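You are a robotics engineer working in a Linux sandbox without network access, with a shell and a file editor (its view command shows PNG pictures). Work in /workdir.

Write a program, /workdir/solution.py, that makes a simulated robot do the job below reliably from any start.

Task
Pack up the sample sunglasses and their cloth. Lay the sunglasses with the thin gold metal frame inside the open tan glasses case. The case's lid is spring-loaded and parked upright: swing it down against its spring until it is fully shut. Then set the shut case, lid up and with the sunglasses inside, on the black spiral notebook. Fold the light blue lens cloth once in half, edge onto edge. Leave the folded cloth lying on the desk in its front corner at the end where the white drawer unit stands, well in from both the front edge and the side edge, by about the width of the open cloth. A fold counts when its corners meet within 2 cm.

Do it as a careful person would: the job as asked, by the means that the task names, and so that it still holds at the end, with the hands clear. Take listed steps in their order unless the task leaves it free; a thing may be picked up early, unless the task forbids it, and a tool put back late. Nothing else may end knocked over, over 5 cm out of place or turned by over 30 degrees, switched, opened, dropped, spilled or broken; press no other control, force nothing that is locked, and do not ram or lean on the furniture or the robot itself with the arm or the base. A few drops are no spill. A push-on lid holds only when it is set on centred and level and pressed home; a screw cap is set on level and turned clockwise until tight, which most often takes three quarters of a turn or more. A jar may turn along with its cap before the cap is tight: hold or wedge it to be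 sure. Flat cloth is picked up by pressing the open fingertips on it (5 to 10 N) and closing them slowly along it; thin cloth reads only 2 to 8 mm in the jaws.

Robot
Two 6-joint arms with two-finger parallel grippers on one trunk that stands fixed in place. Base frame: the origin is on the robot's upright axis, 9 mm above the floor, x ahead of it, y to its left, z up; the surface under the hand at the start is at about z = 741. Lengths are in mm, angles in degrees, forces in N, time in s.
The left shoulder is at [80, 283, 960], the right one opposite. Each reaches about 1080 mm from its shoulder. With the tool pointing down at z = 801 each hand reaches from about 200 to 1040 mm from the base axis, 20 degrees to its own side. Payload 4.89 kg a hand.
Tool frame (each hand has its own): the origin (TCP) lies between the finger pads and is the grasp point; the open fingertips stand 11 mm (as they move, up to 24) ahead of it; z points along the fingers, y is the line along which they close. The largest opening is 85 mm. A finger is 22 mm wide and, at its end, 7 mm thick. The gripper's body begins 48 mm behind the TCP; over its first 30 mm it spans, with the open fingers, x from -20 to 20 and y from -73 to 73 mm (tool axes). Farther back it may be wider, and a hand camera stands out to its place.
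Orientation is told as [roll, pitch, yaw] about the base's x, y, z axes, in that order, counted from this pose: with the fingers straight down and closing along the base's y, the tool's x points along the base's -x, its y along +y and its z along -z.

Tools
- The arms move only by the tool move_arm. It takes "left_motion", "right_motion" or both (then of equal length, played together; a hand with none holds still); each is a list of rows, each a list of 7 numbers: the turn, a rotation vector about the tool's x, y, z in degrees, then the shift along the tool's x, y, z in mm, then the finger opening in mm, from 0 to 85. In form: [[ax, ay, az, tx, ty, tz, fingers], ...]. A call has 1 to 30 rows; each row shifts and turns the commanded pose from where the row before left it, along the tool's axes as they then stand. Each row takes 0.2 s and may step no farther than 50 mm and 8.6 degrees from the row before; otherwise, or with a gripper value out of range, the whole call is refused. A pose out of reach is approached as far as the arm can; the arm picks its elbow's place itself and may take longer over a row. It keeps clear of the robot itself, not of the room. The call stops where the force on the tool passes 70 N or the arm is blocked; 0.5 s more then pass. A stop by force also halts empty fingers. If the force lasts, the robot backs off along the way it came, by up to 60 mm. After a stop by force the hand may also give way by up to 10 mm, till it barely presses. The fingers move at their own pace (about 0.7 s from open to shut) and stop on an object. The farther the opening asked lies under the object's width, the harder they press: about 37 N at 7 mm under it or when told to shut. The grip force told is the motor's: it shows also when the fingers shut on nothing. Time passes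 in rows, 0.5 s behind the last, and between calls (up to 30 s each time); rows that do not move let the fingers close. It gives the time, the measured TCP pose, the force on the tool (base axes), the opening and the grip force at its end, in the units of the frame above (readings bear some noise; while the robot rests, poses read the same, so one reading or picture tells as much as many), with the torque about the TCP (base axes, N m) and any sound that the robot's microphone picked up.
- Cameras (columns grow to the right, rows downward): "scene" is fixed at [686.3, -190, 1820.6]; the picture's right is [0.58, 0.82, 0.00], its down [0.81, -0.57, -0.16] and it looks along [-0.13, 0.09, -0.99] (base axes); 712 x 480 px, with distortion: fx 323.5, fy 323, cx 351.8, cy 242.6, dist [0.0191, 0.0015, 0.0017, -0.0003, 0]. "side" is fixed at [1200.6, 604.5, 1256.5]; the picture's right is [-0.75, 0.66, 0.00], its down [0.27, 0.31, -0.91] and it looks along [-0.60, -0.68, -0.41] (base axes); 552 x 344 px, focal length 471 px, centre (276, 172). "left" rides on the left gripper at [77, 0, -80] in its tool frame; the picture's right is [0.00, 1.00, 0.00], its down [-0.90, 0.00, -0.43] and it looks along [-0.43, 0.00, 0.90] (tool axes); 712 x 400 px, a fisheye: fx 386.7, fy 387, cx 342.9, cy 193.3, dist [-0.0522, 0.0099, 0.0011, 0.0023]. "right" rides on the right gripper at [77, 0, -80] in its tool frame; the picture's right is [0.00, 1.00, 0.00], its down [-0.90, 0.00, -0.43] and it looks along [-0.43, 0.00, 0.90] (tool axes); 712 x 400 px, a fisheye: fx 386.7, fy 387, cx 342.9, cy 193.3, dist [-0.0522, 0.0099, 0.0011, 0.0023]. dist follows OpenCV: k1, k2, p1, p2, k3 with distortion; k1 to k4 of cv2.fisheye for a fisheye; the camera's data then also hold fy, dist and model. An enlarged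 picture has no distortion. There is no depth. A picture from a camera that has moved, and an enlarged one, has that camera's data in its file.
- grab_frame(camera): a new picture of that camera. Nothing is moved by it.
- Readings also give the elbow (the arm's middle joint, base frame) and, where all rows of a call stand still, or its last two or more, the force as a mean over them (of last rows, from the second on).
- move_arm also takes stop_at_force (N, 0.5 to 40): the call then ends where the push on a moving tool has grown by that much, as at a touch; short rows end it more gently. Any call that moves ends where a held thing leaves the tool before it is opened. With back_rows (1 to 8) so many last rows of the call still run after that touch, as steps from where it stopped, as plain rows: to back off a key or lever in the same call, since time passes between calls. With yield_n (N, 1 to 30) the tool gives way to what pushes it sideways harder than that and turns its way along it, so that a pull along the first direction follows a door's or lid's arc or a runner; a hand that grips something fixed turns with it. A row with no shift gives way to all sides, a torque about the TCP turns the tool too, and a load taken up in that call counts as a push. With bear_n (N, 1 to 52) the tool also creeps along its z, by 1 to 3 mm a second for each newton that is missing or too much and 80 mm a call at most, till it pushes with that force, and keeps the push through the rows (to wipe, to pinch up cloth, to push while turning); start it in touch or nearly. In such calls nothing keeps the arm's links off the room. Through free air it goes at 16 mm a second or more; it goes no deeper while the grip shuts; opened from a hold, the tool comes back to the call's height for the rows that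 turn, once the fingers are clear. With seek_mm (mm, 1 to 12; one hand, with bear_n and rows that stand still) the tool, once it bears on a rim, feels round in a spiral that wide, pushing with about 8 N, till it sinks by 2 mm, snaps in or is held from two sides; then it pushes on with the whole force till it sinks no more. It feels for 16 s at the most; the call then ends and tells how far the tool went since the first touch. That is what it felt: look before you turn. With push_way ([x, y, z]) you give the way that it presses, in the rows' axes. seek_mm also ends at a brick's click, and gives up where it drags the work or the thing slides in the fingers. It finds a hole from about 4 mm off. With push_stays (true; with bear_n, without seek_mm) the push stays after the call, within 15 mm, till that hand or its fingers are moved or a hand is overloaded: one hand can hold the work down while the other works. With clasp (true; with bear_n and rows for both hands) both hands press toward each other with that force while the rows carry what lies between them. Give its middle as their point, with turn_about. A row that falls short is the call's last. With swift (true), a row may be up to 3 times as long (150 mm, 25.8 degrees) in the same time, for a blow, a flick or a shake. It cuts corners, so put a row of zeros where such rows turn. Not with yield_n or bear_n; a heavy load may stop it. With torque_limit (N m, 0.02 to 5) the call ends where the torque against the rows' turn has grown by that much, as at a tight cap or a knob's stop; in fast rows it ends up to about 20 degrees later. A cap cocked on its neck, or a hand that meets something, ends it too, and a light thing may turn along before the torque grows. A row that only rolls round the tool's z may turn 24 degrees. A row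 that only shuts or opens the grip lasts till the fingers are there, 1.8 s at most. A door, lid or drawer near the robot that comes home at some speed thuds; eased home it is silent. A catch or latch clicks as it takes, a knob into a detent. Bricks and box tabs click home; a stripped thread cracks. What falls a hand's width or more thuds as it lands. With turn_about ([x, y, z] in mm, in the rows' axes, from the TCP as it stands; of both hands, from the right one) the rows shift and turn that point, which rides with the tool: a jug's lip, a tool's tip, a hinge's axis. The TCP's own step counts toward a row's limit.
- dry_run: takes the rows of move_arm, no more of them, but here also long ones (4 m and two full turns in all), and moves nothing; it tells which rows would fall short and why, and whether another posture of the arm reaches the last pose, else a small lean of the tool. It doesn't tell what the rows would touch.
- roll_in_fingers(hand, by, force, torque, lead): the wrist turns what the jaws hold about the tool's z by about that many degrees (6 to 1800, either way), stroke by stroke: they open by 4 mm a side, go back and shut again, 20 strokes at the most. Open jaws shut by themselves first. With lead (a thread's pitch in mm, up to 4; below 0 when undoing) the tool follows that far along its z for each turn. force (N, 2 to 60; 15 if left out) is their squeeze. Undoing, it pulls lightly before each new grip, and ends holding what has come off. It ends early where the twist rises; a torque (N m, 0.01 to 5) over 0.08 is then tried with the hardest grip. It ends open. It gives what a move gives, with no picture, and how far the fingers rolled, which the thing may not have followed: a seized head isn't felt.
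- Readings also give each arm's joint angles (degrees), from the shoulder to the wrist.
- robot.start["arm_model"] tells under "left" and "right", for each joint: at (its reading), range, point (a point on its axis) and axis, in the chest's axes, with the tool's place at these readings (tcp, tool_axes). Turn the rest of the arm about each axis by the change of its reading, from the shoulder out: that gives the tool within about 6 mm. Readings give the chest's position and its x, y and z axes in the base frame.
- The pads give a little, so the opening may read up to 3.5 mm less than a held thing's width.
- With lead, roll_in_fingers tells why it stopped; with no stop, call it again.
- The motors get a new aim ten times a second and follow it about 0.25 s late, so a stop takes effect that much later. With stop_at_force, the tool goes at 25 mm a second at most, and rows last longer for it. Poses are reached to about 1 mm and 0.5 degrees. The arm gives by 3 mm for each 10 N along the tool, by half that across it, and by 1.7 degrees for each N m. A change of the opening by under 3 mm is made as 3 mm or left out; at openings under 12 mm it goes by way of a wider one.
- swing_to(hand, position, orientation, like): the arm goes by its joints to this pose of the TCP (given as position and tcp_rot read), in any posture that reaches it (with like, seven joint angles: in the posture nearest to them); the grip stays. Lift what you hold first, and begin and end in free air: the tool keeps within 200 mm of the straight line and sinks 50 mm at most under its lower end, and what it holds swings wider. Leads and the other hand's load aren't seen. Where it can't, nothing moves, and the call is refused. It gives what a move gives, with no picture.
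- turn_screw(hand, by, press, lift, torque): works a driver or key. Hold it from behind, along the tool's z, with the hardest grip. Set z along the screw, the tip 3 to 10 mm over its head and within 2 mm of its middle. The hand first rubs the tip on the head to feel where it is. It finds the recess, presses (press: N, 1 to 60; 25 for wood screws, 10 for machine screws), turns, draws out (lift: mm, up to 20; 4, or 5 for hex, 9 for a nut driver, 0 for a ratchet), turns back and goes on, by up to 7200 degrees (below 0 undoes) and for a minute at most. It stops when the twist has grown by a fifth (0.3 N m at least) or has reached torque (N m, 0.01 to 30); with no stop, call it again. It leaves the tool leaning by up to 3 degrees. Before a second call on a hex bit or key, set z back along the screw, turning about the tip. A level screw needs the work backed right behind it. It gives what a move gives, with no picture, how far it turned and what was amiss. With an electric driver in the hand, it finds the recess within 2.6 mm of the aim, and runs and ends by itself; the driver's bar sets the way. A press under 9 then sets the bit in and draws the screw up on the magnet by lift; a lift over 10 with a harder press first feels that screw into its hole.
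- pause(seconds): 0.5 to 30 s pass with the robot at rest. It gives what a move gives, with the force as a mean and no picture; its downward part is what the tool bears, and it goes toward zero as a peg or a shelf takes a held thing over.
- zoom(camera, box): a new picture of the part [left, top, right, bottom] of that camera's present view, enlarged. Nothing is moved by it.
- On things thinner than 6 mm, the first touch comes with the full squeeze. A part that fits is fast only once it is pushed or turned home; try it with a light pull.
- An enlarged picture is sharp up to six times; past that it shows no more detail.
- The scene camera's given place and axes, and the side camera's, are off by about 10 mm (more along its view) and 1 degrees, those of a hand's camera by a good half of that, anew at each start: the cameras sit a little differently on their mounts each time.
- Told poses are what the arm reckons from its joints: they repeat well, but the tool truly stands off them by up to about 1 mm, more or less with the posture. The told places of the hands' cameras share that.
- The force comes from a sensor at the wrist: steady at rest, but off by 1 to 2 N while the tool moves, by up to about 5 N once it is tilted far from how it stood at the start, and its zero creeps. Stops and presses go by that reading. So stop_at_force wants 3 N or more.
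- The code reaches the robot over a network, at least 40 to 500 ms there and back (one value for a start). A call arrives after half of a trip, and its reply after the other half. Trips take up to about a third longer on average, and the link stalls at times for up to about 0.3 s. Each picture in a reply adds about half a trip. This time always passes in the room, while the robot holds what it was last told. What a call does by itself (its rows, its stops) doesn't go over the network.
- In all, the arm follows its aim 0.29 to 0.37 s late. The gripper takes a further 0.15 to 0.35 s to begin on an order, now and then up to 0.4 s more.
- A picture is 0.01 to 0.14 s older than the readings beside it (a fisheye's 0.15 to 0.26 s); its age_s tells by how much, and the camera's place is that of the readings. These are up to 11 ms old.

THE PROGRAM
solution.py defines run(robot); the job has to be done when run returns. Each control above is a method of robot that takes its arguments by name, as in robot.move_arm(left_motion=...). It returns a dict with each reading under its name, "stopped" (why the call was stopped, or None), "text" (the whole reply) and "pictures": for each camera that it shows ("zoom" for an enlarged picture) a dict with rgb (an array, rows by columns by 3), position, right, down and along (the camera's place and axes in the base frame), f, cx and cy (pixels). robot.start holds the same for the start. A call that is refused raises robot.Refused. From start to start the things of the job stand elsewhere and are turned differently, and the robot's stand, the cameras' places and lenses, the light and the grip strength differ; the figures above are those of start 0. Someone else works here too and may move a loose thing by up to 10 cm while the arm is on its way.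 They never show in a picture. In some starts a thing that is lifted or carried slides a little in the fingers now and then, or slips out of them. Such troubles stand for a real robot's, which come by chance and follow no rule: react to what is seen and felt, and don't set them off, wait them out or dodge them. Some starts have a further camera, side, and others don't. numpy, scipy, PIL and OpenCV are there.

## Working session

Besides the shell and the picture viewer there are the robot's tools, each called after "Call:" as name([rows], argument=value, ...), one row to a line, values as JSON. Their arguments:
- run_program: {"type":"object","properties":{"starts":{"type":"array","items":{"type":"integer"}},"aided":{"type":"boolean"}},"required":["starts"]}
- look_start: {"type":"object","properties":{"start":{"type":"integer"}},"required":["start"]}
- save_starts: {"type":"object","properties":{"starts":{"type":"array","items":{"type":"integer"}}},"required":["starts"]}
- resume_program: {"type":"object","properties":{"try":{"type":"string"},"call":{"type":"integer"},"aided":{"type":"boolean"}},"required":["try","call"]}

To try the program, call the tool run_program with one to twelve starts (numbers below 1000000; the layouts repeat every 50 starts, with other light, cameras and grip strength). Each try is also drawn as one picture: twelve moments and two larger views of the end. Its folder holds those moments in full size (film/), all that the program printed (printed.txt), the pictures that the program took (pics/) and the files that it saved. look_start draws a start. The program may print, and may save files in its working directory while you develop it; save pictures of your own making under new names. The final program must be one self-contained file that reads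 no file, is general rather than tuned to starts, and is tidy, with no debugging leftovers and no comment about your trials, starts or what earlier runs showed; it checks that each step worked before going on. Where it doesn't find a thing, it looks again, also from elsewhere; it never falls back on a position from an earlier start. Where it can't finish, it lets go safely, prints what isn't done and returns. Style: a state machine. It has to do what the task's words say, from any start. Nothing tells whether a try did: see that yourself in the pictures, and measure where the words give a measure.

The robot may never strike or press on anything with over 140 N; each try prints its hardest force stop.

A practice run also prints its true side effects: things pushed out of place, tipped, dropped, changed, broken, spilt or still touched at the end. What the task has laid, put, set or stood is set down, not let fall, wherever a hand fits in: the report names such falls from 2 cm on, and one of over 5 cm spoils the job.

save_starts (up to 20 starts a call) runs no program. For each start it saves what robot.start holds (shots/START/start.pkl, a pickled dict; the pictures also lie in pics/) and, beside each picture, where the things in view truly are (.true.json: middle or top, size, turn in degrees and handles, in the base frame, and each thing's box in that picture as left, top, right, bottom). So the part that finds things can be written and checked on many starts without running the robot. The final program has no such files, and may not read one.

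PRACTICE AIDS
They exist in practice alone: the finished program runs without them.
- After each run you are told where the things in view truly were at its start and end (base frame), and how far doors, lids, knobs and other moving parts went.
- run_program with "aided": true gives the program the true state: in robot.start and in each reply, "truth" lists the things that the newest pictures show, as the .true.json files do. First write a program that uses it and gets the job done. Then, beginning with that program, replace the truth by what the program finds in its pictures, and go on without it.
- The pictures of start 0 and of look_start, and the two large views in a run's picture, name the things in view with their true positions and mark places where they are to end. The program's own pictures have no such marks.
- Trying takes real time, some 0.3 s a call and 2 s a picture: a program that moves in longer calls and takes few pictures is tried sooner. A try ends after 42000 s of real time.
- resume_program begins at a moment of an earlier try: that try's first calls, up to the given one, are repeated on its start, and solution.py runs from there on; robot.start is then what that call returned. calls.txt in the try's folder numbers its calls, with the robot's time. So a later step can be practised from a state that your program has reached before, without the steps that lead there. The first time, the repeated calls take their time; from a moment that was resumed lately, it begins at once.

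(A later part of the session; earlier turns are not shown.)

```bash
cd /workdir && cat src/20_finding.py | head -420
```

```text
Spot = namedtuple("Spot", "centre yaw score")
Patch = namedtuple("Patch", "centre yaw size points")
Shape = namedtuple("Shape", "name tone outlines level band period contrast covered enough judge")


def ramp(value, none, full):
    return np.clip((value - none) / (full - none), 0, 1)


def placed(points, spot):
    return points @ turn(UP * spot.yaw).T + spot.centre


def local_to(spot, points):
    return (points - spot.centre) @ turn(UP * spot.yaw)


def resampled(corners, spacing):
    """Evenly spaced points along a closed outline."""
    ring = np.vstack([corners, corners[:1]]).astype(float)
    run = np.append(0, np.cumsum(np.linalg.norm(np.diff(ring, axis=0), axis=1)))
    stops = np.linspace(0, run[-1], int(run[-1] / spacing), endpoint=False)
    return np.column_stack([np.interp(stops, run, column) for column in ring.T])


def rounded_box(length, width, radius, z, spacing=6):
    signs = ((1, 1), (-1, 1), (-1, -1), (1, -1))
    return resampled([np.array([sx * (length / 2 - radius), sy * (width / 2 - radius), z])
                      + radius * heading(90 * quarter + angle)
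                      for quarter, (sx, sy) in enumerate(signs) for angle in range(0, 91, 15)], spacing)


def outward(outline):
    """Outward normals of a level, anticlockwise outline."""
    normals = np.cross(np.roll(outline, -1, 0) - np.roll(outline, 1, 0), UP)
    return normals / np.linalg.norm(normals, axis=1, keepdims=True)


def lens_outlines():
    flat = np.array([(9.5, 5), (11, -3), (15, -11), (22, -16), (38, -14.5), (54, -9), (60, -2), (63, 10),
                     (62, 15), (50, 16.5), (30, 15.5), (15, 12)])
    lens = resampled(np.column_stack([flat, 23 - 6 * (flat[:, 0] / 63) ** 2]), 4)
    return [lens, lens[::-1] * [-1, 1, 1]]


def wood_colour(view):
    red, green, blue = cv2.split(view.soft)
    wood = (red > 1.15 * green) & (red > 1.8 * blue) & (red > 70)
    return np.median(view.soft[wood], axis=0) if wood.sum() > 2000 else np.array([165, 100, 50], np.float32)


def shades(view):
    """Brightness and warmth of each pixel, both 1 for the desk's wood."""
    rgb, wood = view.soft, wood_colour(view)
    return rgb.max(-1) / wood[0], (rgb[..., 0] - rgb[..., 2]) / (wood[0] - wood[2])


def gleam(view):
    """How much yellower than the wood the thin things in a view are."""
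    (red, green, blue), wood = cv2.split(view.soft), wood_colour(view)
    hue = (wood[1] - wood[2]) / (wood[0] - wood[2]) + 0.05
    yellow = np.maximum(green - blue - hue * (red - blue), 0) / wood[0]
    return yellow - cv2.morphologyEx(cv2.GaussianBlur(yellow, (0, 0), 2), cv2.MORPH_OPEN, np.ones((19, 19)))


# A tone marks each pixel: 1 if it looks like the thing, -1 if like the thing's surroundings.

def lens_tone(view):
    bright, warm = shades(view)
    light = np.abs(warm) + 0.6 * bright
    wires = cv2.morphologyEx(light, cv2.MORPH_TOPHAT, np.ones((9, 9)))
    return cv2.erode(1 - 2 * ramp(light + wires, 0.45, 0.9), np.ones((3, 3)))


def lining_tone(view):
    bright, warm = shades(view)
    return ramp(bright + warm, 0.55, 0.35) - ramp(warm, 0.15, 0.4)


def notebook_tone(view):
    bright, warm = shades(view)
    grey = ramp(np.abs(warm), 0.4, 0.22) * ramp(bright, 1.0, 0.7) * ramp(bright, 0.18, 0.3)
    return grey - np.maximum(ramp(warm, 0.3, 0.55), ramp(bright, 0.9, 1.2))


def leather_tone(view):
    bright, warm = shades(view)
    colour = np.log(view.rgb + 40)
    grain = np.linalg.norm(cv2.GaussianBlur(colour, (0, 0), 1.8) - cv2.GaussianBlur(colour, (0, 0), 4), axis=-1)
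    smooth = ramp(cv2.GaussianBlur(grain, (0, 0), 1.5), 0.03, 0.008)
    return smooth * (1 + ramp(warm, 0.15, 0.3) * ramp(bright, 0.4, 0.55) * ramp(warm / (bright + 0.01), 1.05, 0.88)) - 1


def wood_tone(view):
    bright, warm = shades(view)
    return 2 * ramp(warm / (bright + 0.05), 0.4, 0.8) - 1


def search(view, tone, shape, near, reach, count):
    """The places and turns, within reach of a point, at which a shape best covers its tone."""
    cell = 3.0
    radius = max(np.linalg.norm(outline[:, :2], axis=1).max() for outline in shape.outlines) + shape.band[1]
    half = int(radius / cell) + 1
    grid = level_grid(near, near[2] + shape.level, reach + half * cell, cell)
    plan, seen = view.sample(tone, grid)

    def filled(yaw, grown):
        mask = np.zeros((2 * half + 1,) * 2, np.float32)
        for outline in shape.outlines:
            points = (outline + (grown - cell / 2) * outward(outline)) @ turn(UP * yaw).T
            cv2.fillPoly(mask, [np.round((points[:, :2] / cell + half) * 16).astype(np.int32)], 1, shift=4)
        return mask

    yaws, responses = np.arange(0, min(shape.period, 180), 6), []
    for yaw in yaws:
        inside = filled(yaw, shape.band[0])
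        around = filled(yaw, shape.band[1]) - inside
        responses.append(cv2.matchTemplate(plan * seen, inside / inside.sum() - around / around.sum(), cv2.TM_CCORR))
    best, turns = np.max(responses, 0), yaws[np.argmax(responses, 0)]
    peaks = np.argwhere((best == cv2.dilate(best, np.ones((7, 7)))) & (best > 0.15))
    peaks = sorted(map(tuple, peaks), key=lambda peak: -best[peak])[:count]
    return [Spot(grid[row + half, column + half] - UP * shape.level, turns[row, column], 0) for row, column in peaks]


def edge_offsets(view, points, normals):
    """For each outline point: how far out the nearest strong edge lies, its contrast, and if it is in sight."""
    pixel = np.clip(np.linalg.norm(points.mean(0) - view.position) / view.focal[0], 0.7, 2.0)
    steps = np.arange(-12, 13) * pixel / 2
    colours, seen = view.sample(view.soft, points[:, None] + steps[:, None] * normals[:, None])
    change = np.linalg.norm(colours[:, 6:] - colours[:, :-6], axis=-1)
    peak = change.argmax(1)
    crisp = (peak > 0) & (peak < change.shape[1] - 1)
    return steps[3:-3][peak], change.max(1) * crisp, seen.all(1)


def fit_outline(view, points, normals, spot, contrast):
    """Moves an outline onto the edges near it; the score is the share of it that has an edge."""
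    moves = np.array(list(itertools.product(range(-3, 4), repeat=2)), float) @ np.eye(2, 3)
    lever = np.degrees(1 / np.linalg.norm(points[:, :2], axis=1).max())
    for step in (2.5, 1.0):
        trials = []
        for yaw in spot.yaw + np.arange(-3, 4) * step * lever:
            sides = [view.sample(view.soft, placed(points + way * (step + 0.5) * normals, spot._replace(yaw=yaw))
                                 + step * moves[:, None]) for way in (-0.8, 0.8)]
            change = np.linalg.norm(sides[0][0] - sides[1][0], axis=-1) * sides[0][1] * sides[1][1]
            merit = np.tanh(change / (2.5 * contrast)).mean(1)
            trials.append(Spot(spot.centre + step * moves[merit.argmax()], yaw, merit.max()))
        spot = max(trials, key=lambda trial: trial.score)
    for _ in range(4):
        spin = turn(UP * spot.yaw)
        offsets, strength, seen = edge_offsets(view, placed(points, spot), normals @ spin.T)
        weight = seen * ramp(strength, contrast / 2, 1.5 * contrast) / (1 + (offsets / 2) ** 2)
        effect = np.column_stack([normals[:, :2], np.radians(np.cross(points, normals)[:, 2])])
        dx, dy, dyaw = np.linalg.solve(effect.T * weight @ effect + np.eye(3), effect.T * weight @ offsets)
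        support = (seen & (strength > contrast) & (np.abs(offsets) < 3)).sum() / max(seen.sum(), 0.75 * len(seen))
        spot = Spot(spot.centre + spin @ [dx, dy, 0], wrap(spot.yaw + dyaw), support)
    return spot


def cover(view, tone, outline):
    """How well the inside of an outline shows the tone."""
    middle = outline.mean(0)
    values, seen = view.sample(tone, middle + np.array([0.25, 0.5, 0.65, 0.8])[:, None, None] * (outline - middle))
    return float(np.mean((values[seen] + 1) / 2)) if seen.any() else 0.0


def find(view, shape, near, reach):
    """Where a thing of this shape stands, within reach of a point on its support; None if it isn't seen."""
    tone = shape.tone(view).astype(np.float32)
    found = []
    for rough in search(view, tone, shape, near, reach, 6):
        for flip in range(0, shape.period, 180):
            spot = fit_outline(view, *edges_of(shape), rough._replace(yaw=rough.yaw + flip), shape.contrast)
            covered = min(cover(view, tone, placed(outline, spot)) for outline in shape.outlines)
            spot = spot._replace(score=spot.score * ramp(covered, *shape.covered))
            found.append(shape.judge(view, tone, spot) if shape.judge else spot)
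    return max((spot for spot in found if spot.score >= shape.enough), key=lambda spot: spot.score, default=None)


def track(view, points, normals, spot):
    """A known thing seen in part from close by; None if it no longer stands where it stood."""
    seen = view.sample(view.clear, placed(points, spot)[None])[1][0]
    if seen.sum() < 20:
        return spot
    spot = fit_outline(view, points[seen], normals[seen], spot, 30)
    return spot if spot.score > 0.65 else None


def edges_of(shape):
    return np.vstack(shape.outlines), np.vstack([outward(outline) for outline in shape.outlines])


def judge_gold_frame(view, tone, spot):
    """Keeps a pair of dark patches only if a light, yellow bridge joins them and a light rim runs round them."""
    points, normals = edges_of(GLASSES)
    rim, _ = view.sample(tone, placed(points + np.arange(4)[:, None, None] * normals, spot))
    bridge = placed(np.array([[(x, y, 23) for x in range(-6, 7, 2)] for y in range(8, 14)]), spot)
    light, _ = view.sample(tone, bridge)
    red, green, blue = view.sample(view.soft, bridge)[0].mean((0, 1))
    gold = ramp(light.min(0).mean(), 0.3, -0.3) * ramp(green / (red + 1), 0.45, 0.55) * ramp(green - blue, 0, 10)
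    return spot._replace(score=spot.score * gold * ramp(np.mean(rim.min(0) < 0.6), 0.5, 0.8))


def lid_axes(angle):
    return turn([-angle, 0, 0])


def lid_edges(angle):
    """The outline of the lid's lining and its normals, in the case's frame."""
    points, normals = edges_of(OPEN_CASE)
    return (points - HINGE) @ lid_axes(angle).T + HINGE, normals @ lid_axes(angle).T


def lid_angle(view, tone, case):
    """How far the lid of this case stands open, and how well the picture bears that out."""
    fits = [(0.0, 0)]
    for angle in range(30, 116, 2):
        sight = local_to(case, view.position) - HINGE
        if sight @ lid_axes(angle)[:, 2] < -0.12 * np.linalg.norm(sight):
            points, normals = lid_edges(angle)
            (inner, outer), seen = view.sample(tone, placed(points + np.array([[[-5]], [[4]]]) * normals, case))
            fits.append((np.mean(ramp(inner, -1, 1) * ramp(inner - outer, 0, 1.5) * seen.all(0)), angle))
    return max(fits)[::-1]


def judge_raised_lid(view, tone, spot):
    """Turns a dark opening so that the hinge is at its +y side, and marks it down if no lid stands there."""
    sides = [spot, spot._replace(yaw=wrap(spot.yaw + 180))]
    proofs = [lid_angle(view, tone, side)[1] for side in sides]
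    return sides[np.argmax(proofs)]._replace(score=spot.score * (0.6 + 0.4 * ramp(max(proofs), 0.3, 0.7)))


HINGE = np.array([0.0, 39.5, 22.0])
GLASSES = Shape("gold sunglasses", lens_tone, lens_outlines(), 21, (-2, 4), 360, 20, (0.2, 0.6), 0.5, judge_gold_frame)
OPEN_CASE = Shape("open case", lining_tone, [rounded_box(162, 72, 11, 22)], 22, (0, 6), 180, 30, (0.3, 0.75), 0.35, judge_raised_lid)
SHUT_CASE = Shape("shut case", leather_tone, [rounded_box(167, 77, 14, 38)], 38, (-5, 5), 180, 7, (0.3, 0.8), 0.65, None)
NOTEBOOK = Shape("notebook", notebook_tone, [rounded_box(210, 152, 3, 12)], 12, (0, 12), 180, 20, (0.2, 0.8), 0.45, None)
CLOTH_SIZE = 150
CLOTH_OUTLINE = rounded_box(CLOTH_SIZE, CLOTH_SIZE, 1, 1)


def find_desk_corner(view, z):
    """The desk's front corner at the drawer unit's end; its x runs along the side edge, its y along the front edge."""
    tone = wood_tone(view).astype(np.float32)
    fits = []
    for yaw in np.arange(-20, 20.1, 0.5):
        grid = placed(level_grid((0, 0), 0, 450, 3), Spot(view.onto(view.centre, z), yaw, 0))
        plan, seen = view.sample(tone, grid)
        edges = []
        for wood, known in ((plan, seen), (plan.T, seen.T)):
            rise = sum((np.roll(wood, -gap, 1) - np.roll(wood, gap, 1)) / 4
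                       * np.roll(known, -gap, 1) * np.roll(known, gap, 1) for gap in (1, 4))
            edges.append(cv2.blur(rise, (1, 70), anchor=(0, 0), borderType=cv2.BORDER_CONSTANT).clip(0))
        both = np.sqrt(edges[0] * edges[1].T)[4:-4, 4:-4]
        fits.append(Spot(grid[4:-4, 4:-4].reshape(-1, 3)[both.argmax()], yaw, both.max()))
    corner = max(fits, key=lambda fit: fit.score)
    return corner if corner.score > 0.01 else None


def patch_of(points, z):
    """The rectangle round some level points. Its x points away from the robot, along the short side if there is one."""
    (x, y), sides, yaw = cv2.minAreaRect(points[:, :2].astype(np.float32))
    period = 180 if min(sides) < 0.8 * max(sides) else 90
    patch = Patch(np.array([x, y, z]), wrap(yaw + 90 * np.argmin(sides), period), None, points)
    return patch._replace(size=np.ptp(local_to(patch, points), axis=0)[:2] + 1)


def find_gold_frame(view, near, reach):
    """The gold sunglasses, however they lie, as the rectangle round their frame with its x along them."""
    grid = level_grid(near, near[2] + 22, reach + 75, 1.0)
    gold, seen = view.sample(gleam(view), grid)
    wires = cv2.morphologyEx((gold * seen > 0.03).astype(np.uint8), cv2.MORPH_OPEN, np.ones((2, 2)))
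    count, labels = cv2.connectedComponents(cv2.dilate(wires, np.ones((7, 7))))
    amounts = np.bincount((labels * wires).ravel(), (gold * wires).ravel(), count)
    for label in sorted(np.flatnonzero(amounts > 12), key=lambda label: -amounts[label]):
        frame = patch_of(grid[labels * wires == label], near[2])
        if 14 < frame.size[0] < 70 and 120 < frame.size[1] < 162:
            return frame._replace(yaw=frame.yaw + 90, size=frame.size[::-1])
    return None


def find_cloth(view, near, reach):
    """The bluest light patch of fitting size on the wood, as the rectangle round it."""
    grid = level_grid(near, near[2] + 1, reach + CLOTH_SIZE / 2, 1.0)
    layers = [np.log((view.soft[..., 2] + 5) / (view.soft[..., 0] + 5)), shades(view)[0], wood_tone(view)]
    plan, seen = view.sample(np.dstack(layers).astype(np.float32), grid)
    blueness, bright, wood = cv2.split(plan)
    blueness[~seen | (bright < 0.35)] = -9
    seeds = cv2.erode(np.where(bright > 0.55, blueness, -9), np.ones((25, 25)))
    while seeds.max() > 0:
        seed = np.unravel_index(seeds.argmax(), seeds.shape)
        alike = cv2.morphologyEx((blueness > seeds[seed] - 0.2).astype(np.uint8), cv2.MORPH_CLOSE, np.ones((5, 5)))
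        _, labels = cv2.connectedComponents(cv2.morphologyEx(alike, cv2.MORPH_OPEN, np.ones((5, 5))))
        patch = labels == labels[seed]
        seeds[patch] = -9
        around = cv2.dilate(patch.astype(np.uint8), np.ones((13, 13))).astype(bool) & ~patch
        if 0.2 < patch.sum() / CLOTH_SIZE ** 2 < 1.15 and np.mean(wood[around] > 0) > 0.3:
            return patch_of(grid[patch], near[2])
    return None
```

```bash
cd /workdir && cat src/20_finding.py | tail -n +421
```

```text
(no output)
```

```bash
cd /workdir && cat src/30_motion.py src/40_planning.py
```

```text
class Stuck(Exception):
    """The job cannot go on."""


class Hand:
    """One arm with its gripper and camera."""

    def __init__(self, robot, name):
        self.robot, self.name = robot, name
        self.mount = np.zeros(6)
        self.pose = np.zeros(6)
        self.read(robot.start)
        self.asked = min(85.0, self.opening)

    def read(self, reply, yaw=0.0):
        self.pose = np.array([*reply[f"{self.name}_position"], *reply[f"{self.name}_tcp_rot"]], float)
        self.pose[5] = yaw + wrap(self.pose[5] - yaw)
        self.opening = reply[f"{self.name}_opening"]
        self.squeeze = reply[f"{self.name}_finger_force"]

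    def steps(self, way, step, swing=7):
        poses = [self.pose]
        for pose in way:
            poses += between(poses[-1], pose, step, swing)
        return poses

    def rows(self, poses):
        return [[*map(float, Rotation.from_matrix(tool_axes(a[3:]).T @ tool_axes(b[3:])).as_rotvec(degrees=True)),
                 *map(float, into_tool(a, b[:3])), self.asked] for a, b in zip(poses, poses[1:])]

    def send(self, rows, yaw, **options):
        reply = self.robot.move_arm(**{f"{self.name}_motion": rows}, **options)
        self.read(reply, yaw)
        return not reply["stopped"]

    def reaches(self, *way):
        """Whether the arm can take all these poses."""
        lead = self.steps(way[:1], 500, 60)
        picks = np.linspace(0, len(way) - 1, min(len(way), 22)).round().astype(int)
        reply = self.robot.dry_run(**{f"{self.name}_motion": self.rows(lead + [way[pick] for pick in picks[1:]])})
        return "fall short" not in reply["text"]

    def move(self, *way, step=40, opening=None, rest=0, **options):
        """Goes through these poses; False if something stopped it."""
        self.asked = self.asked if opening is None else float(opening)
        poses = self.steps(way, step) + [way[-1]] * rest
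        legs = (poses[first:first + 31] for first in range(0, len(poses) - 1, 30))
        return all(self.send(self.rows(leg), (leg[0][5] + leg[-1][5]) / 2, **options) for leg in legs)

    def feel(self, *way, force=3, step=2):
        """Creeps through these poses; True if it touched something on the way."""
        return not self.move(*way, step=step, stop_at_force=force)

    def grip(self, *openings, **options):
        self.asked = float(openings[-1])
        rows = [[0.0] * 6 + [float(opening)] for opening in openings + openings[-1:] * 3]
        self.send(rows, self.pose[5], **options)

    def is_at(self, pose):
        return np.linalg.norm(self.pose[:3] - pose[:3]) < 4 and np.abs(self.pose[3:] - pose[3:]).max() < 3

    def holds(self, width):
        return self.squeeze > 5 and width[0] < self.opening < width[1]

    def look(self):
        picture = self.robot.grab_frame(camera=self.name)["pictures"][self.name]
        return View(picture, self.pose, self.opening, self.mount)
GLASSES_BODY = np.vstack([rounded_box(141, 36, 10, z, 15) for z in (0, 23)])
GLASSES_OPENING, GLASSES_RELEASE = 54, 44
CASE_BODY = np.vstack([rounded_box(172, 82, 10, z, 15) for z in (0, 46)])
CASE_FLOOR, CASE_RIM, CASE_GRIPPED_AT, CASE_TOP, NOTEBOOK_TOP = 3, 22, 24.5, 44, 13
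PINCH_OPENING, PINCH_DEPTH, FOLD_SPAN = 25, 18, 116
FINGERTIPS = UP * tip_ahead(PINCH_OPENING)

Scene = namedtuple("Scene", "case lid notebook")
Hold = namedtuple("Hold", "yaw roll pitch lens away")


def hand_body(opening):
    """Points over the outside of the gripper and its camera, in the tool frame."""
    tip, half = tip_ahead(opening), opening / 2
    sections = [(tip, 11, half + 7), (tip - 19, 11, half + 11), (tip - 38, 14, half + 22), (-35, 18, half + 28),
                (-55, 20, half + 33), (-78, 20, min(half + 38, 73)), (-100, 40, 60), (-130, 45, 45)]
    fingers = [(sx * x, sy * y, z) for z, x, y in sections for sx in (-1, 1)
               for sy in ((-1, 1) if z > -48 else (-1, -0.6, -0.2, 0.2, 0.6, 1))]
    return np.array(fingers + list(itertools.product((50, 78, 105), (-22, 0, 22), (-72, -105))))


def lowest_tip(pose, opening):
    return min(from_tool(pose, finger_hull(opening, side)[0])[:, 2].min() for side in (-1, 1))


def box_gap(points, low, high):
    outside = np.maximum(np.subtract(low, points), np.subtract(points, high))
    return (np.linalg.norm(np.maximum(outside, 0), axis=1) + np.minimum(outside.max(1), 0)).min()


def lid_gap(points, scene):
    shut = (local_to(scene.case, points) - HINGE) @ lid_axes(scene.lid) + HINGE
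    return box_gap(shut, (-84, -39, CASE_RIM), (84, 39, CASE_TOP))


def low_gap(points, scene):
    return min(box_gap(local_to(scene.case, points), (-84, -39, -30), (84, 39, CASE_RIM)),
               box_gap(local_to(scene.notebook, points), (-105, -78, -30), (105, 78, NOTEBOOK_TOP)))


def approach(pose, height):
    """The way down to a pose: upright at first, then along the fingers."""
    near = backed(pose, 40)
    return [shifted(near, UP * (height - 40)), near, pose]


def glasses_grasp(glasses, hold):
    """The pose that takes the sunglasses across one lens, with the fingertips just off their support."""
    yaw = hold.yaw + wrap(glasses.yaw - hold.yaw, 180)
    pose = pose_with(glasses.centre + UP * 16 + heading(yaw) * 29 * hold.lens, (hold.roll, hold.pitch, yaw), (0, 0, 12))
    return backed(pose, glasses.centre[2] + (2.5 if hold.roll or hold.pitch else 5) - lowest_tip(pose, 35))


def laying_pose(grasp, glasses, hold, case):
    """The pose that puts the held sunglasses on the case's floor, with the hand leaning away from the lid."""
    yaw = wrap(case.yaw + (180 if hold.away < 0 else 0) - wrap(glasses.yaw - grasp[5], 180))
    angles = (hold.away * np.clip(hold.away * hold.roll, 10, 13), hold.pitch, yaw)
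    return pose_with(case.centre + UP * (CASE_FLOOR + 16), angles, into_tool(grasp, glasses.centre + UP * 16))


def glasses_holds(glasses, scene):
    """The ways to hold the sunglasses, the roomiest and most upright first."""
    body, costs = hand_body(GLASSES_OPENING), {}
    yaws = wrap(glasses.yaw), wrap(glasses.yaw + 180)
    for yaw, lean, pitch, lens, away in itertools.product(yaws, (0, 10, 16, 22), (0, -12, 12), (-1, 1), (-1, 1)):
        hold = Hold(yaw, lean * away, pitch, lens, away)
        grasp = glasses_grasp(glasses, hold)
        swept = np.vstack([from_tool(pose, body) for pose in approach(grasp, 70) + [backed(grasp, 20)]])
        cramped = max(0, 14 - lid_gap(swept, scene)) + max(0, 3 - low_gap(swept, scene)) / 2
        wound = max(abs(yaw), abs(laying_pose(grasp, glasses, hold, scene.case)[5]))
        costs[hold] = cramped + (lean / 8) ** 2 + (pitch / 8) ** 2 + 0.7 * lens + (wound / 105) ** 4
    return sorted(costs, key=costs.get)


def carrying_ways(start, end, load, scene):
    """Ways between two poses, the shortest first, that keep the load low and rise only to pass the lid."""
    body = np.vstack([hand_body(35), load])
    middle = load.mean(0)
    ends = [np.append(from_tool(pose, middle), pose[3:]) for pose in (start, end)]
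    turned = np.append(ends[0][:3], end[3:])
    fronts = [shifted(ends[1], turn(UP * scene.case.yaw) @ [aside, -60, 0]) for aside in (0, -170, 170)]
    farther = [shifted(stop, (70, 0, 0)) for stop in (ends[0], turned)]
    detours = [first + last for first in ([], [turned], farther) for last in [[]] + [[front] for front in fronts]]
    ways = []
    for detour in detours:
        stops = [ends[0], *detour, ends[1]]
        poses = [start] + [pose_with(stop[:3], stop[3:], middle)
                           for a, b in zip(stops, stops[1:]) for stop in between(a, b, 15, 6)]
        rises = [next(rise for rise in itertools.count(0, 10) if lid_gap(from_tool(pose, body) + UP * rise, scene) > 3)
                 for pose in poses]
        rises = maximum_filter1d([rise and rise + 10 for rise in rises], 5)
        way = [shifted(pose, UP * rise) for pose, rise in zip(poses, rises)] + [end]
        ways.append((len(poses) + rises.sum() / 25, len(ways), way))
    return [way for _, _, way in sorted(ways)]


def lid_contact(case, angle):
    """The point on the lid's top edge that the fingertips bear on, with the lid at this angle."""
    crest = np.array([0, -70, 13]) @ lid_axes(angle).T + HINGE + UP * 8
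    return placed(crest, case)


def case_grasp(case, angles):
    yaw = angles[2] + wrap(case.yaw - angles[2], 180)
    return pose_with(case.centre + UP * CASE_GRIPPED_AT, (*angles[:2], yaw))


def folding_ways(cloth, place, lifted):
    """For a pinched edge: the way that draws the cloth out flat, and the arc that then folds it over near a place."""
    start = local_to(cloth, place)[0] - 0.67 * CLOTH_SIZE

    def pose(x, z, roll=0):
        return pose_with(placed(np.array([x, 0, z]), cloth), (roll, 0, cloth.yaw + 90), FINGERTIPS)

    spreading = [pose(cloth.size[0] / 2 - 40, 100), pose(cloth.size[0] / 2 - 80, 185), pose(start + 175, 150), pose(start + 40, 6)]
    folding = [pose(start + FOLD_SPAN * (1 - np.cos(angle)) / 2, 1 + 55 * np.sin(angle) + 3.8 * angle, min(45, 17.2 * angle))
               for angle in np.linspace(0.2, np.pi, 22)]
    return spreading * int(lifted) + [pose(start, 6)], folding
```

```bash
cd /workdir && cat src/50_job.py
```

```text
GLASSES_WIDTH, CASE_WIDTH, CLOTH_WIDTH = (26, 44), (71, 82), (0.6, 10)
LID_OPENING = 40
CLOTH_INSET = 1.22 * CLOTH_SIZE
STEPS = {"glasses": "lay the sunglasses in the case", "lid": "shut the lid", "case": "set the case on the notebook",
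         "cloth": "fold the cloth and leave it in the desk's corner"}
LOOKOUTS = {"left": [(410, 340), (410, 90), (410, 590), (620, 340), (620, 90), (620, 590)],
            "right": [(420, -190), (420, -400), (620, -190), (420, 20)]}


def apart(first, second):
    return np.linalg.norm(first[:2] - second[:2])


def unmoved(now, before, tolerance):
    return now is not None and apart(now.centre, before.centre) < tolerance and abs(wrap(now.yaw - before.yaw, 180)) < 12


def find_glasses(view, near, reach):
    """The sunglasses, also where they lie on something a little above the given level."""
    best = None
    for raised in (0, 10, 20):
        spot = find(view, GLASSES, near + UP * raised, reach)
        if spot and (best is None or spot.score > best.score + 0.08):
            best = spot
        if best and best.score > 0.8:
            break
    return best


def find_open_case(view, near, reach):
    return find(view, OPEN_CASE, near, reach)


class Job:
    """The state machine. Each state is a method that does or checks one step and returns the next state."""

    VISITS = 10

    def __init__(self, robot):
        self.left, self.right = Hand(robot, "left"), Hand(robot, "right")
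        self.desk = 750.0
        self.desk_felt = False
        self.surveys = {}
        self.glasses = self.case = self.lid = self.notebook = self.cloth = self.cloth_place = None
        self.hold = self.grasp = None
        self.cloth_handled = False
        self.missed_pinches = 0
        self.done = set()

    def run(self):
        state, visits = self.survey, Counter()
        while state:
            visits[state] += 1
            if visits[state] > self.VISITS:
                raise Stuck(f"no progress at '{state.__name__}'")
            state = state()

    # Moving about and looking

    def on_desk(self, point):
        return np.array([point[0], point[1], self.desk])

    def scene(self):
        return Scene(self.case, self.lid, self.notebook)

    def travel(self, hand, goal, opening=85):
        """Goes to a pose by a way above everything on the desk."""
        start, end = (at_height(pose, max(pose[2], self.desk + 150)) for pose in (hand.pose, goal))
        risen = hand.is_at(start) or hand.move(start, step=25)
        if not (risen and hand.move(end, goal, opening=opening, rest=1)):
            raise Stuck(f"the {hand.name} arm is blocked")
        if not hand.is_at(goal):
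            hand.move(goal, rest=1)

    def view_of(self, hand, point, distance=300, yaw=0, slant=0):
        self.travel(hand, eye_pose(point, distance, yaw, slant))
        return hand.look()

    def park(self, hand):
        side = 1 if hand is self.left else -1
        self.travel(hand, np.array([480, 400 * side, self.desk + 300, 0, 0, 0]))

    def locate(self, hand, name, last, finder):
        """Looks for a thing where it last was, then all over the desk; gives it and a view from straight above."""
        places = [(self.on_desk(last.centre), 320)] if last else []
        for place, distance in places + [(self.on_desk(place), 440) for place in LOOKOUTS[hand.name]]:
            view = self.view_of(hand, place, distance)
            spot = finder(view, place, 0.7 * distance)
            if spot and (distance > 320 or apart(spot.centre, place) > 40):
                place = self.on_desk(spot.centre)
                view = self.view_of(hand, place, 320)
                spot = finder(view, place, 150)
            if spot:
                return spot, view
        raise Stuck(f"no picture shows the {name}")

    def note_desk_height(self, z):
        """Takes over a height felt by touch, and corrects the cameras by it."""
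        self.desk, self.desk_felt = z, True
        for hand in (self.left, self.right):
            hand.mount = calibrate(self.surveys[hand], LOOKOUTS[hand.name][0], z, 0.01)[0]
        self.case, self.notebook, self.glasses = (spot._replace(centre=self.on_desk(spot.centre))
                                                  for spot in (self.case, self.notebook, self.glasses))

    # States: getting to know the desk

    def survey(self):
        """Finds how the hand cameras sit, how high the desk is, and roughly where the things are."""
        heights = []
        for hand in (self.right, self.left):
            middle = self.on_desk(LOOKOUTS[hand.name][0])
            views = self.surveys.setdefault(hand, [])
            aim = middle + [60 + 10 * len(views), 0, 0]
            views += [self.view_of(hand, aim, 340, 70, 27), self.view_of(hand, aim, 320, -70, 17),
                      self.view_of(hand, middle, 520)]
            mount, height, agreeing = calibrate(views, middle, self.desk, 12)
            if agreeing < 50:
                return self.survey
            hand.mount = mount
            heights.append(height)
            if hand is self.right:
                self.park(hand)
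        self.desk = float(np.mean(heights))
        overview = self.left.look()
        self.glasses, self.case, self.notebook = (find(overview, shape, self.on_desk(middle), 450)
                                                  for shape in (GLASSES, OPEN_CASE, NOTEBOOK))
        self.notebook = self.notebook or self.locate(self.left, NOTEBOOK.name, None, self.find_notebook)[0]
        return self.check_open_case

    # States: the sunglasses

    def check_open_case(self):
        """Looks into the case: are the sunglasses lying wholly inside?"""
        self.case, view = self.locate(self.left, OPEN_CASE.name, self.case, find_open_case)
        self.lid, proof = lid_angle(view, lining_tone(view), self.case)
        if proof < 0.3:
            self.case = None
            return self.check_open_case
        glasses = find(view, GLASSES._replace(enough=0.3), self.case.centre + UP * CASE_FLOOR, 25)
        if glasses and (np.abs(local_to(self.case, placed(GLASSES_BODY, glasses))[:, :2]) < (83, 39)).all():
            self.done.add("glasses")
            return self.shut_lid
        self.done.discard("glasses")
        return self.take_glasses

    def carrying_way(self, start, laying, grasp):
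        load = into_tool(grasp, placed(GLASSES_BODY, self.glasses))
        ways = carrying_ways(start, backed(laying, 36), load, self.scene())
        return next((way for way in ways if self.left.reaches(*way)), None)

    def choose_hold(self):
        for hold in glasses_holds(self.glasses, self.scene()):
            grasp = glasses_grasp(self.glasses, hold)
            laying = laying_pose(grasp, self.glasses, hold, self.case)
            if (self.left.reaches(*approach(backed(grasp, -8), 125)) and self.left.reaches(*approach(laying, 125))
                    and self.carrying_way(shifted(grasp, UP * 36), laying, grasp)):
                return hold
        raise Stuck("the sunglasses are out of reach")

    def take_glasses(self):
        hand = self.left
        self.glasses, _ = self.locate(hand, GLASSES.name, self.glasses, find_glasses)
        self.hold = self.choose_hold()
        for stage in (0, 1):
            above = approach(glasses_grasp(self.glasses, self.hold), 125)[stage]
            if stage == 0:
                self.travel(hand, above, GLASSES_OPENING)
            elif hand.feel(at_height(above, hand.pose[2]), above, above, force=6, step=10):
                return self.check_open_case
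            seen = find_glasses(hand.look(), self.on_desk(self.glasses.centre), 40)
            if not unmoved(seen, self.glasses, 15):
                return self.check_open_case
            self.glasses = seen
        grasp = glasses_grasp(self.glasses, self.hold)
        hand.move(backed(grasp, 40), step=10)
        touched = hand.feel(backed(grasp, -12))
        tip = lowest_tip(hand.pose, GLASSES_OPENING)
        if tip > self.glasses.centre[2] + 14:
            hand.move(backed(grasp, 40), step=10)
            return self.check_open_case
        if touched and not self.desk_felt and abs(tip - self.desk) < 6:
            self.note_desk_height(tip)
            grasp = glasses_grasp(self.glasses, self.hold)
        hand.move(backed(grasp, max(0, tip - self.glasses.centre[2] - 1)), step=5)
        hand.grip(42, 42, 32)
        self.grasp = hand.pose
        if hand.holds(GLASSES_WIDTH):
            hand.move(shifted(self.grasp, UP * 36), step=8, rest=1)
        return self.lay_glasses if hand.holds(GLASSES_WIDTH) else self.free_left_hand

    def free_left_hand(self):
        """Opens the fingers a little and draws them back from the sunglasses."""
        hand = self.left
        self.glasses = self.glasses._replace(centre=from_tool(hand.pose, into_tool(self.grasp, self.glasses.centre)))
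        hand.grip(max(GLASSES_RELEASE, min(hand.opening + 9, 85)))
        hand.move(backed(hand.pose, 35), step=6)
        hand.move(backed(hand.pose, 50), step=20)
        return self.check_open_case

    def lay_glasses(self):
        """Carries the sunglasses over the case, checks both there, and lowers them to its floor."""
        hand = self.left
        way = self.carrying_way(hand.pose, laying_pose(self.grasp, self.glasses, self.hold, self.case), self.grasp)
        if way is None:
            hand.feel(at_height(hand.pose, self.desk))
            return self.free_left_hand
        hand.move(*way, rest=1)
        if not hand.holds(GLASSES_WIDTH):
            return self.free_left_hand
        view = hand.look()
        view.hide(from_tool(hand.pose, into_tool(self.grasp, placed(GLASSES_BODY, self.glasses))))
        case = self.track_case(view)
        if case is None:
            return self.find_case_again
        self.case = case
        laying = laying_pose(self.grasp, self.glasses, self.hold, self.case)
        hand.move(backed(laying, 32), step=10)
        hand.feel(backed(laying, -8))
        return self.free_left_hand

    def track_case(self, view):
        return track(view, *map(np.vstack, zip(edges_of(OPEN_CASE), lid_edges(self.lid))), self.case)

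    def find_case_again(self):
        """Looks for the case with the sunglasses in the hand."""
        hand = self.left
        load = into_tool(self.grasp, placed(GLASSES_BODY, self.glasses))
        for aside in (170, -170):
            place = self.case.centre + heading(hand.pose[5] + 90) * aside
            self.travel(hand, eye_pose(place, 290, hand.pose[5]), opening=None)
            view = hand.look()
            view.hide(from_tool(hand.pose, load))
            case = find(view, OPEN_CASE, self.case.centre, 160)
            if case and case.score > 0.62:
                self.case = case
                return self.lay_glasses
        raise Stuck("no picture shows the open case")

    # States: the case

    def shut_lid(self):
        """Bears lightly on the lid's top edge, so that the case stays put, and draws it over until it falls shut."""
        hand = self.left
        yaw = wrap(self.case.yaw + 90)
        angles, tip = (0, 0, yaw if abs(yaw) < 130 else wrap(yaw, 180)), (0, 0, tip_ahead(LID_OPENING))

        def on_lid(angle):
            return pose_with(lid_contact(self.case, angle), angles, tip)

        self.travel(hand, shifted(on_lid(self.lid), UP * 30), LID_OPENING)
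        case = self.track_case(hand.look())
        if case is None:
            return self.check_open_case
        self.case = case
        hand.move(shifted(on_lid(self.lid), UP * 14), step=10)
        if not hand.feel(shifted(on_lid(self.lid), -UP * 8)):
            return self.check_open_case
        offset = UP * (hand.pose - on_lid(self.lid))[2]
        hand.move(*[shifted(on_lid(angle), offset) for angle in [self.lid] * 2 + list(np.linspace(self.lid, 40, 26))],
                  bear_n=5)
        rest_of_way = [at_height(pose, min(pose[2], hand.pose[2])) for pose in map(on_lid, (32, 24, 16))]
        for force in (8, 22):
            if not hand.feel(*rest_of_way, at_height(on_lid(16), on_lid(0)[2] - 6 - force / 3), force=force, step=3):
                return self.check_open_case
            rest_of_way = []
            hand.move(shifted(hand.pose, UP * (5 + force / 3)), step=4)
            hand.feel(shifted(hand.pose, -UP * 20))
            if lowest_tip(hand.pose, LID_OPENING) < self.desk + CASE_TOP + (2.5 if self.desk_felt else 5):
                self.done.add("lid")
                return self.check_shut_case
        raise Stuck("the lid does not go home")

    def find_shut_case(self, view, near, reach):
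        """The shut case, on the desk or on the notebook."""
        spots = [find(view, SHUT_CASE, near + UP * raised, reach) for raised in (0, NOTEBOOK_TOP)]
        fitting = [spot for spot, raised in zip(spots, (False, True))
                   if spot and (np.abs(local_to(self.notebook, spot.centre)[:2]) < (105, 78)).all() == raised]
        return max(fitting, key=lambda spot: spot.score, default=None)

    def find_notebook(self, view, near, reach):
        """The notebook, also with the shut case on it."""
        case = find(view, SHUT_CASE, near + UP * NOTEBOOK_TOP, reach)
        if case:
            view.hide(placed(CASE_BODY, case))
        return find(view, NOTEBOOK, near, reach)

    def check_shut_case(self):
        """Looks at the notebook and the shut case: does the one stand wholly on the other?"""
        self.notebook, _ = self.locate(self.left, NOTEBOOK.name, self.notebook, self.find_notebook)
        self.case, _ = self.locate(self.left, SHUT_CASE.name, self.case, self.find_shut_case)
        foot = local_to(self.notebook, placed(SHUT_CASE.outlines[0], self.case))
        if (np.abs(foot[:, :2]) < (110, 82)).all():
            self.done.add("case")
            self.park(self.left)
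            return None if "cloth" in self.done else self.find_corner
        self.done.discard("case")
        return self.take_case

    def take_case(self):
        hand = self.left
        yaw = wrap(self.case.yaw, 180)
        leans = [(roll, pitch, yaw) for roll in (0, 6, -6) for pitch in (0, 12, 24, -12)]
        angles = next((lean for lean in leans if hand.reaches(*approach(case_grasp(self.case, lean), 130))), None)
        if angles is None:
            raise Stuck("the case is out of reach")
        self.travel(self.right, eye_pose(self.notebook.centre, 500, 90, 42))
        self.travel(hand, backed(case_grasp(self.case, angles), 140))
        for height in (55, 40):
            seen = find(hand.look(), SHUT_CASE, self.case.centre, 30)
            if not unmoved(seen, self.case, 15):
                return self.check_shut_case
            self.case = seen
            hand.move(backed(case_grasp(self.case, angles), height), step=20, rest=1)
        self.grasp = case_grasp(self.case, angles)
        if hand.feel(self.grasp, force=5, step=3) and not hand.is_at(self.grasp):
            return self.check_shut_case
        hand.grip(81, 68)
        if hand.holds(CASE_WIDTH):
            hand.move(at_height(hand.pose, self.desk + CASE_GRIPPED_AT + NOTEBOOK_TOP + 17), step=8, rest=1)
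        return self.set_case if hand.holds(CASE_WIDTH) else self.release_case

    def set_case(self):
        """Carries the case over the notebook, has the other hand's camera confirm that, and lowers it."""
        hand = self.left
        for _ in range(3):
            over = self.notebook.centre + UP * (CASE_GRIPPED_AT + NOTEBOOK_TOP + 17)
            yaws = sorted((wrap(self.notebook.yaw), wrap(self.notebook.yaw + 180)), key=lambda yaw: abs(yaw - 15))
            goals = [pose_with(over, (0, self.grasp[4], yaw)) for yaw in yaws]
            hand.move(next((goal for goal in goals if hand.reaches(goal)), goals[0]), step=20, rest=1)
            if not hand.holds(CASE_WIDTH):
                return self.release_case
            view = self.right.look()
            view.hide(from_tool(hand.pose, into_tool(self.grasp, placed(CASE_BODY, self.case))))
            view.hide(from_tool(hand.pose, hand_body(hand.opening)))
            notebook = find(view, NOTEBOOK._replace(enough=0.35), self.notebook.centre, 130)
            if notebook is None or unmoved(notebook, self.notebook, 20):
                break
            self.notebook = notebook
        hand.feel(shifted(hand.pose, -UP * 36), force=6)
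        return self.release_case

    def release_case(self):
        hand = self.left
        self.case = self.case._replace(centre=hand.pose[:3])
        hand.grip(85)
        hand.move(backed(hand.pose, 45), step=8)
        return self.check_shut_case
```

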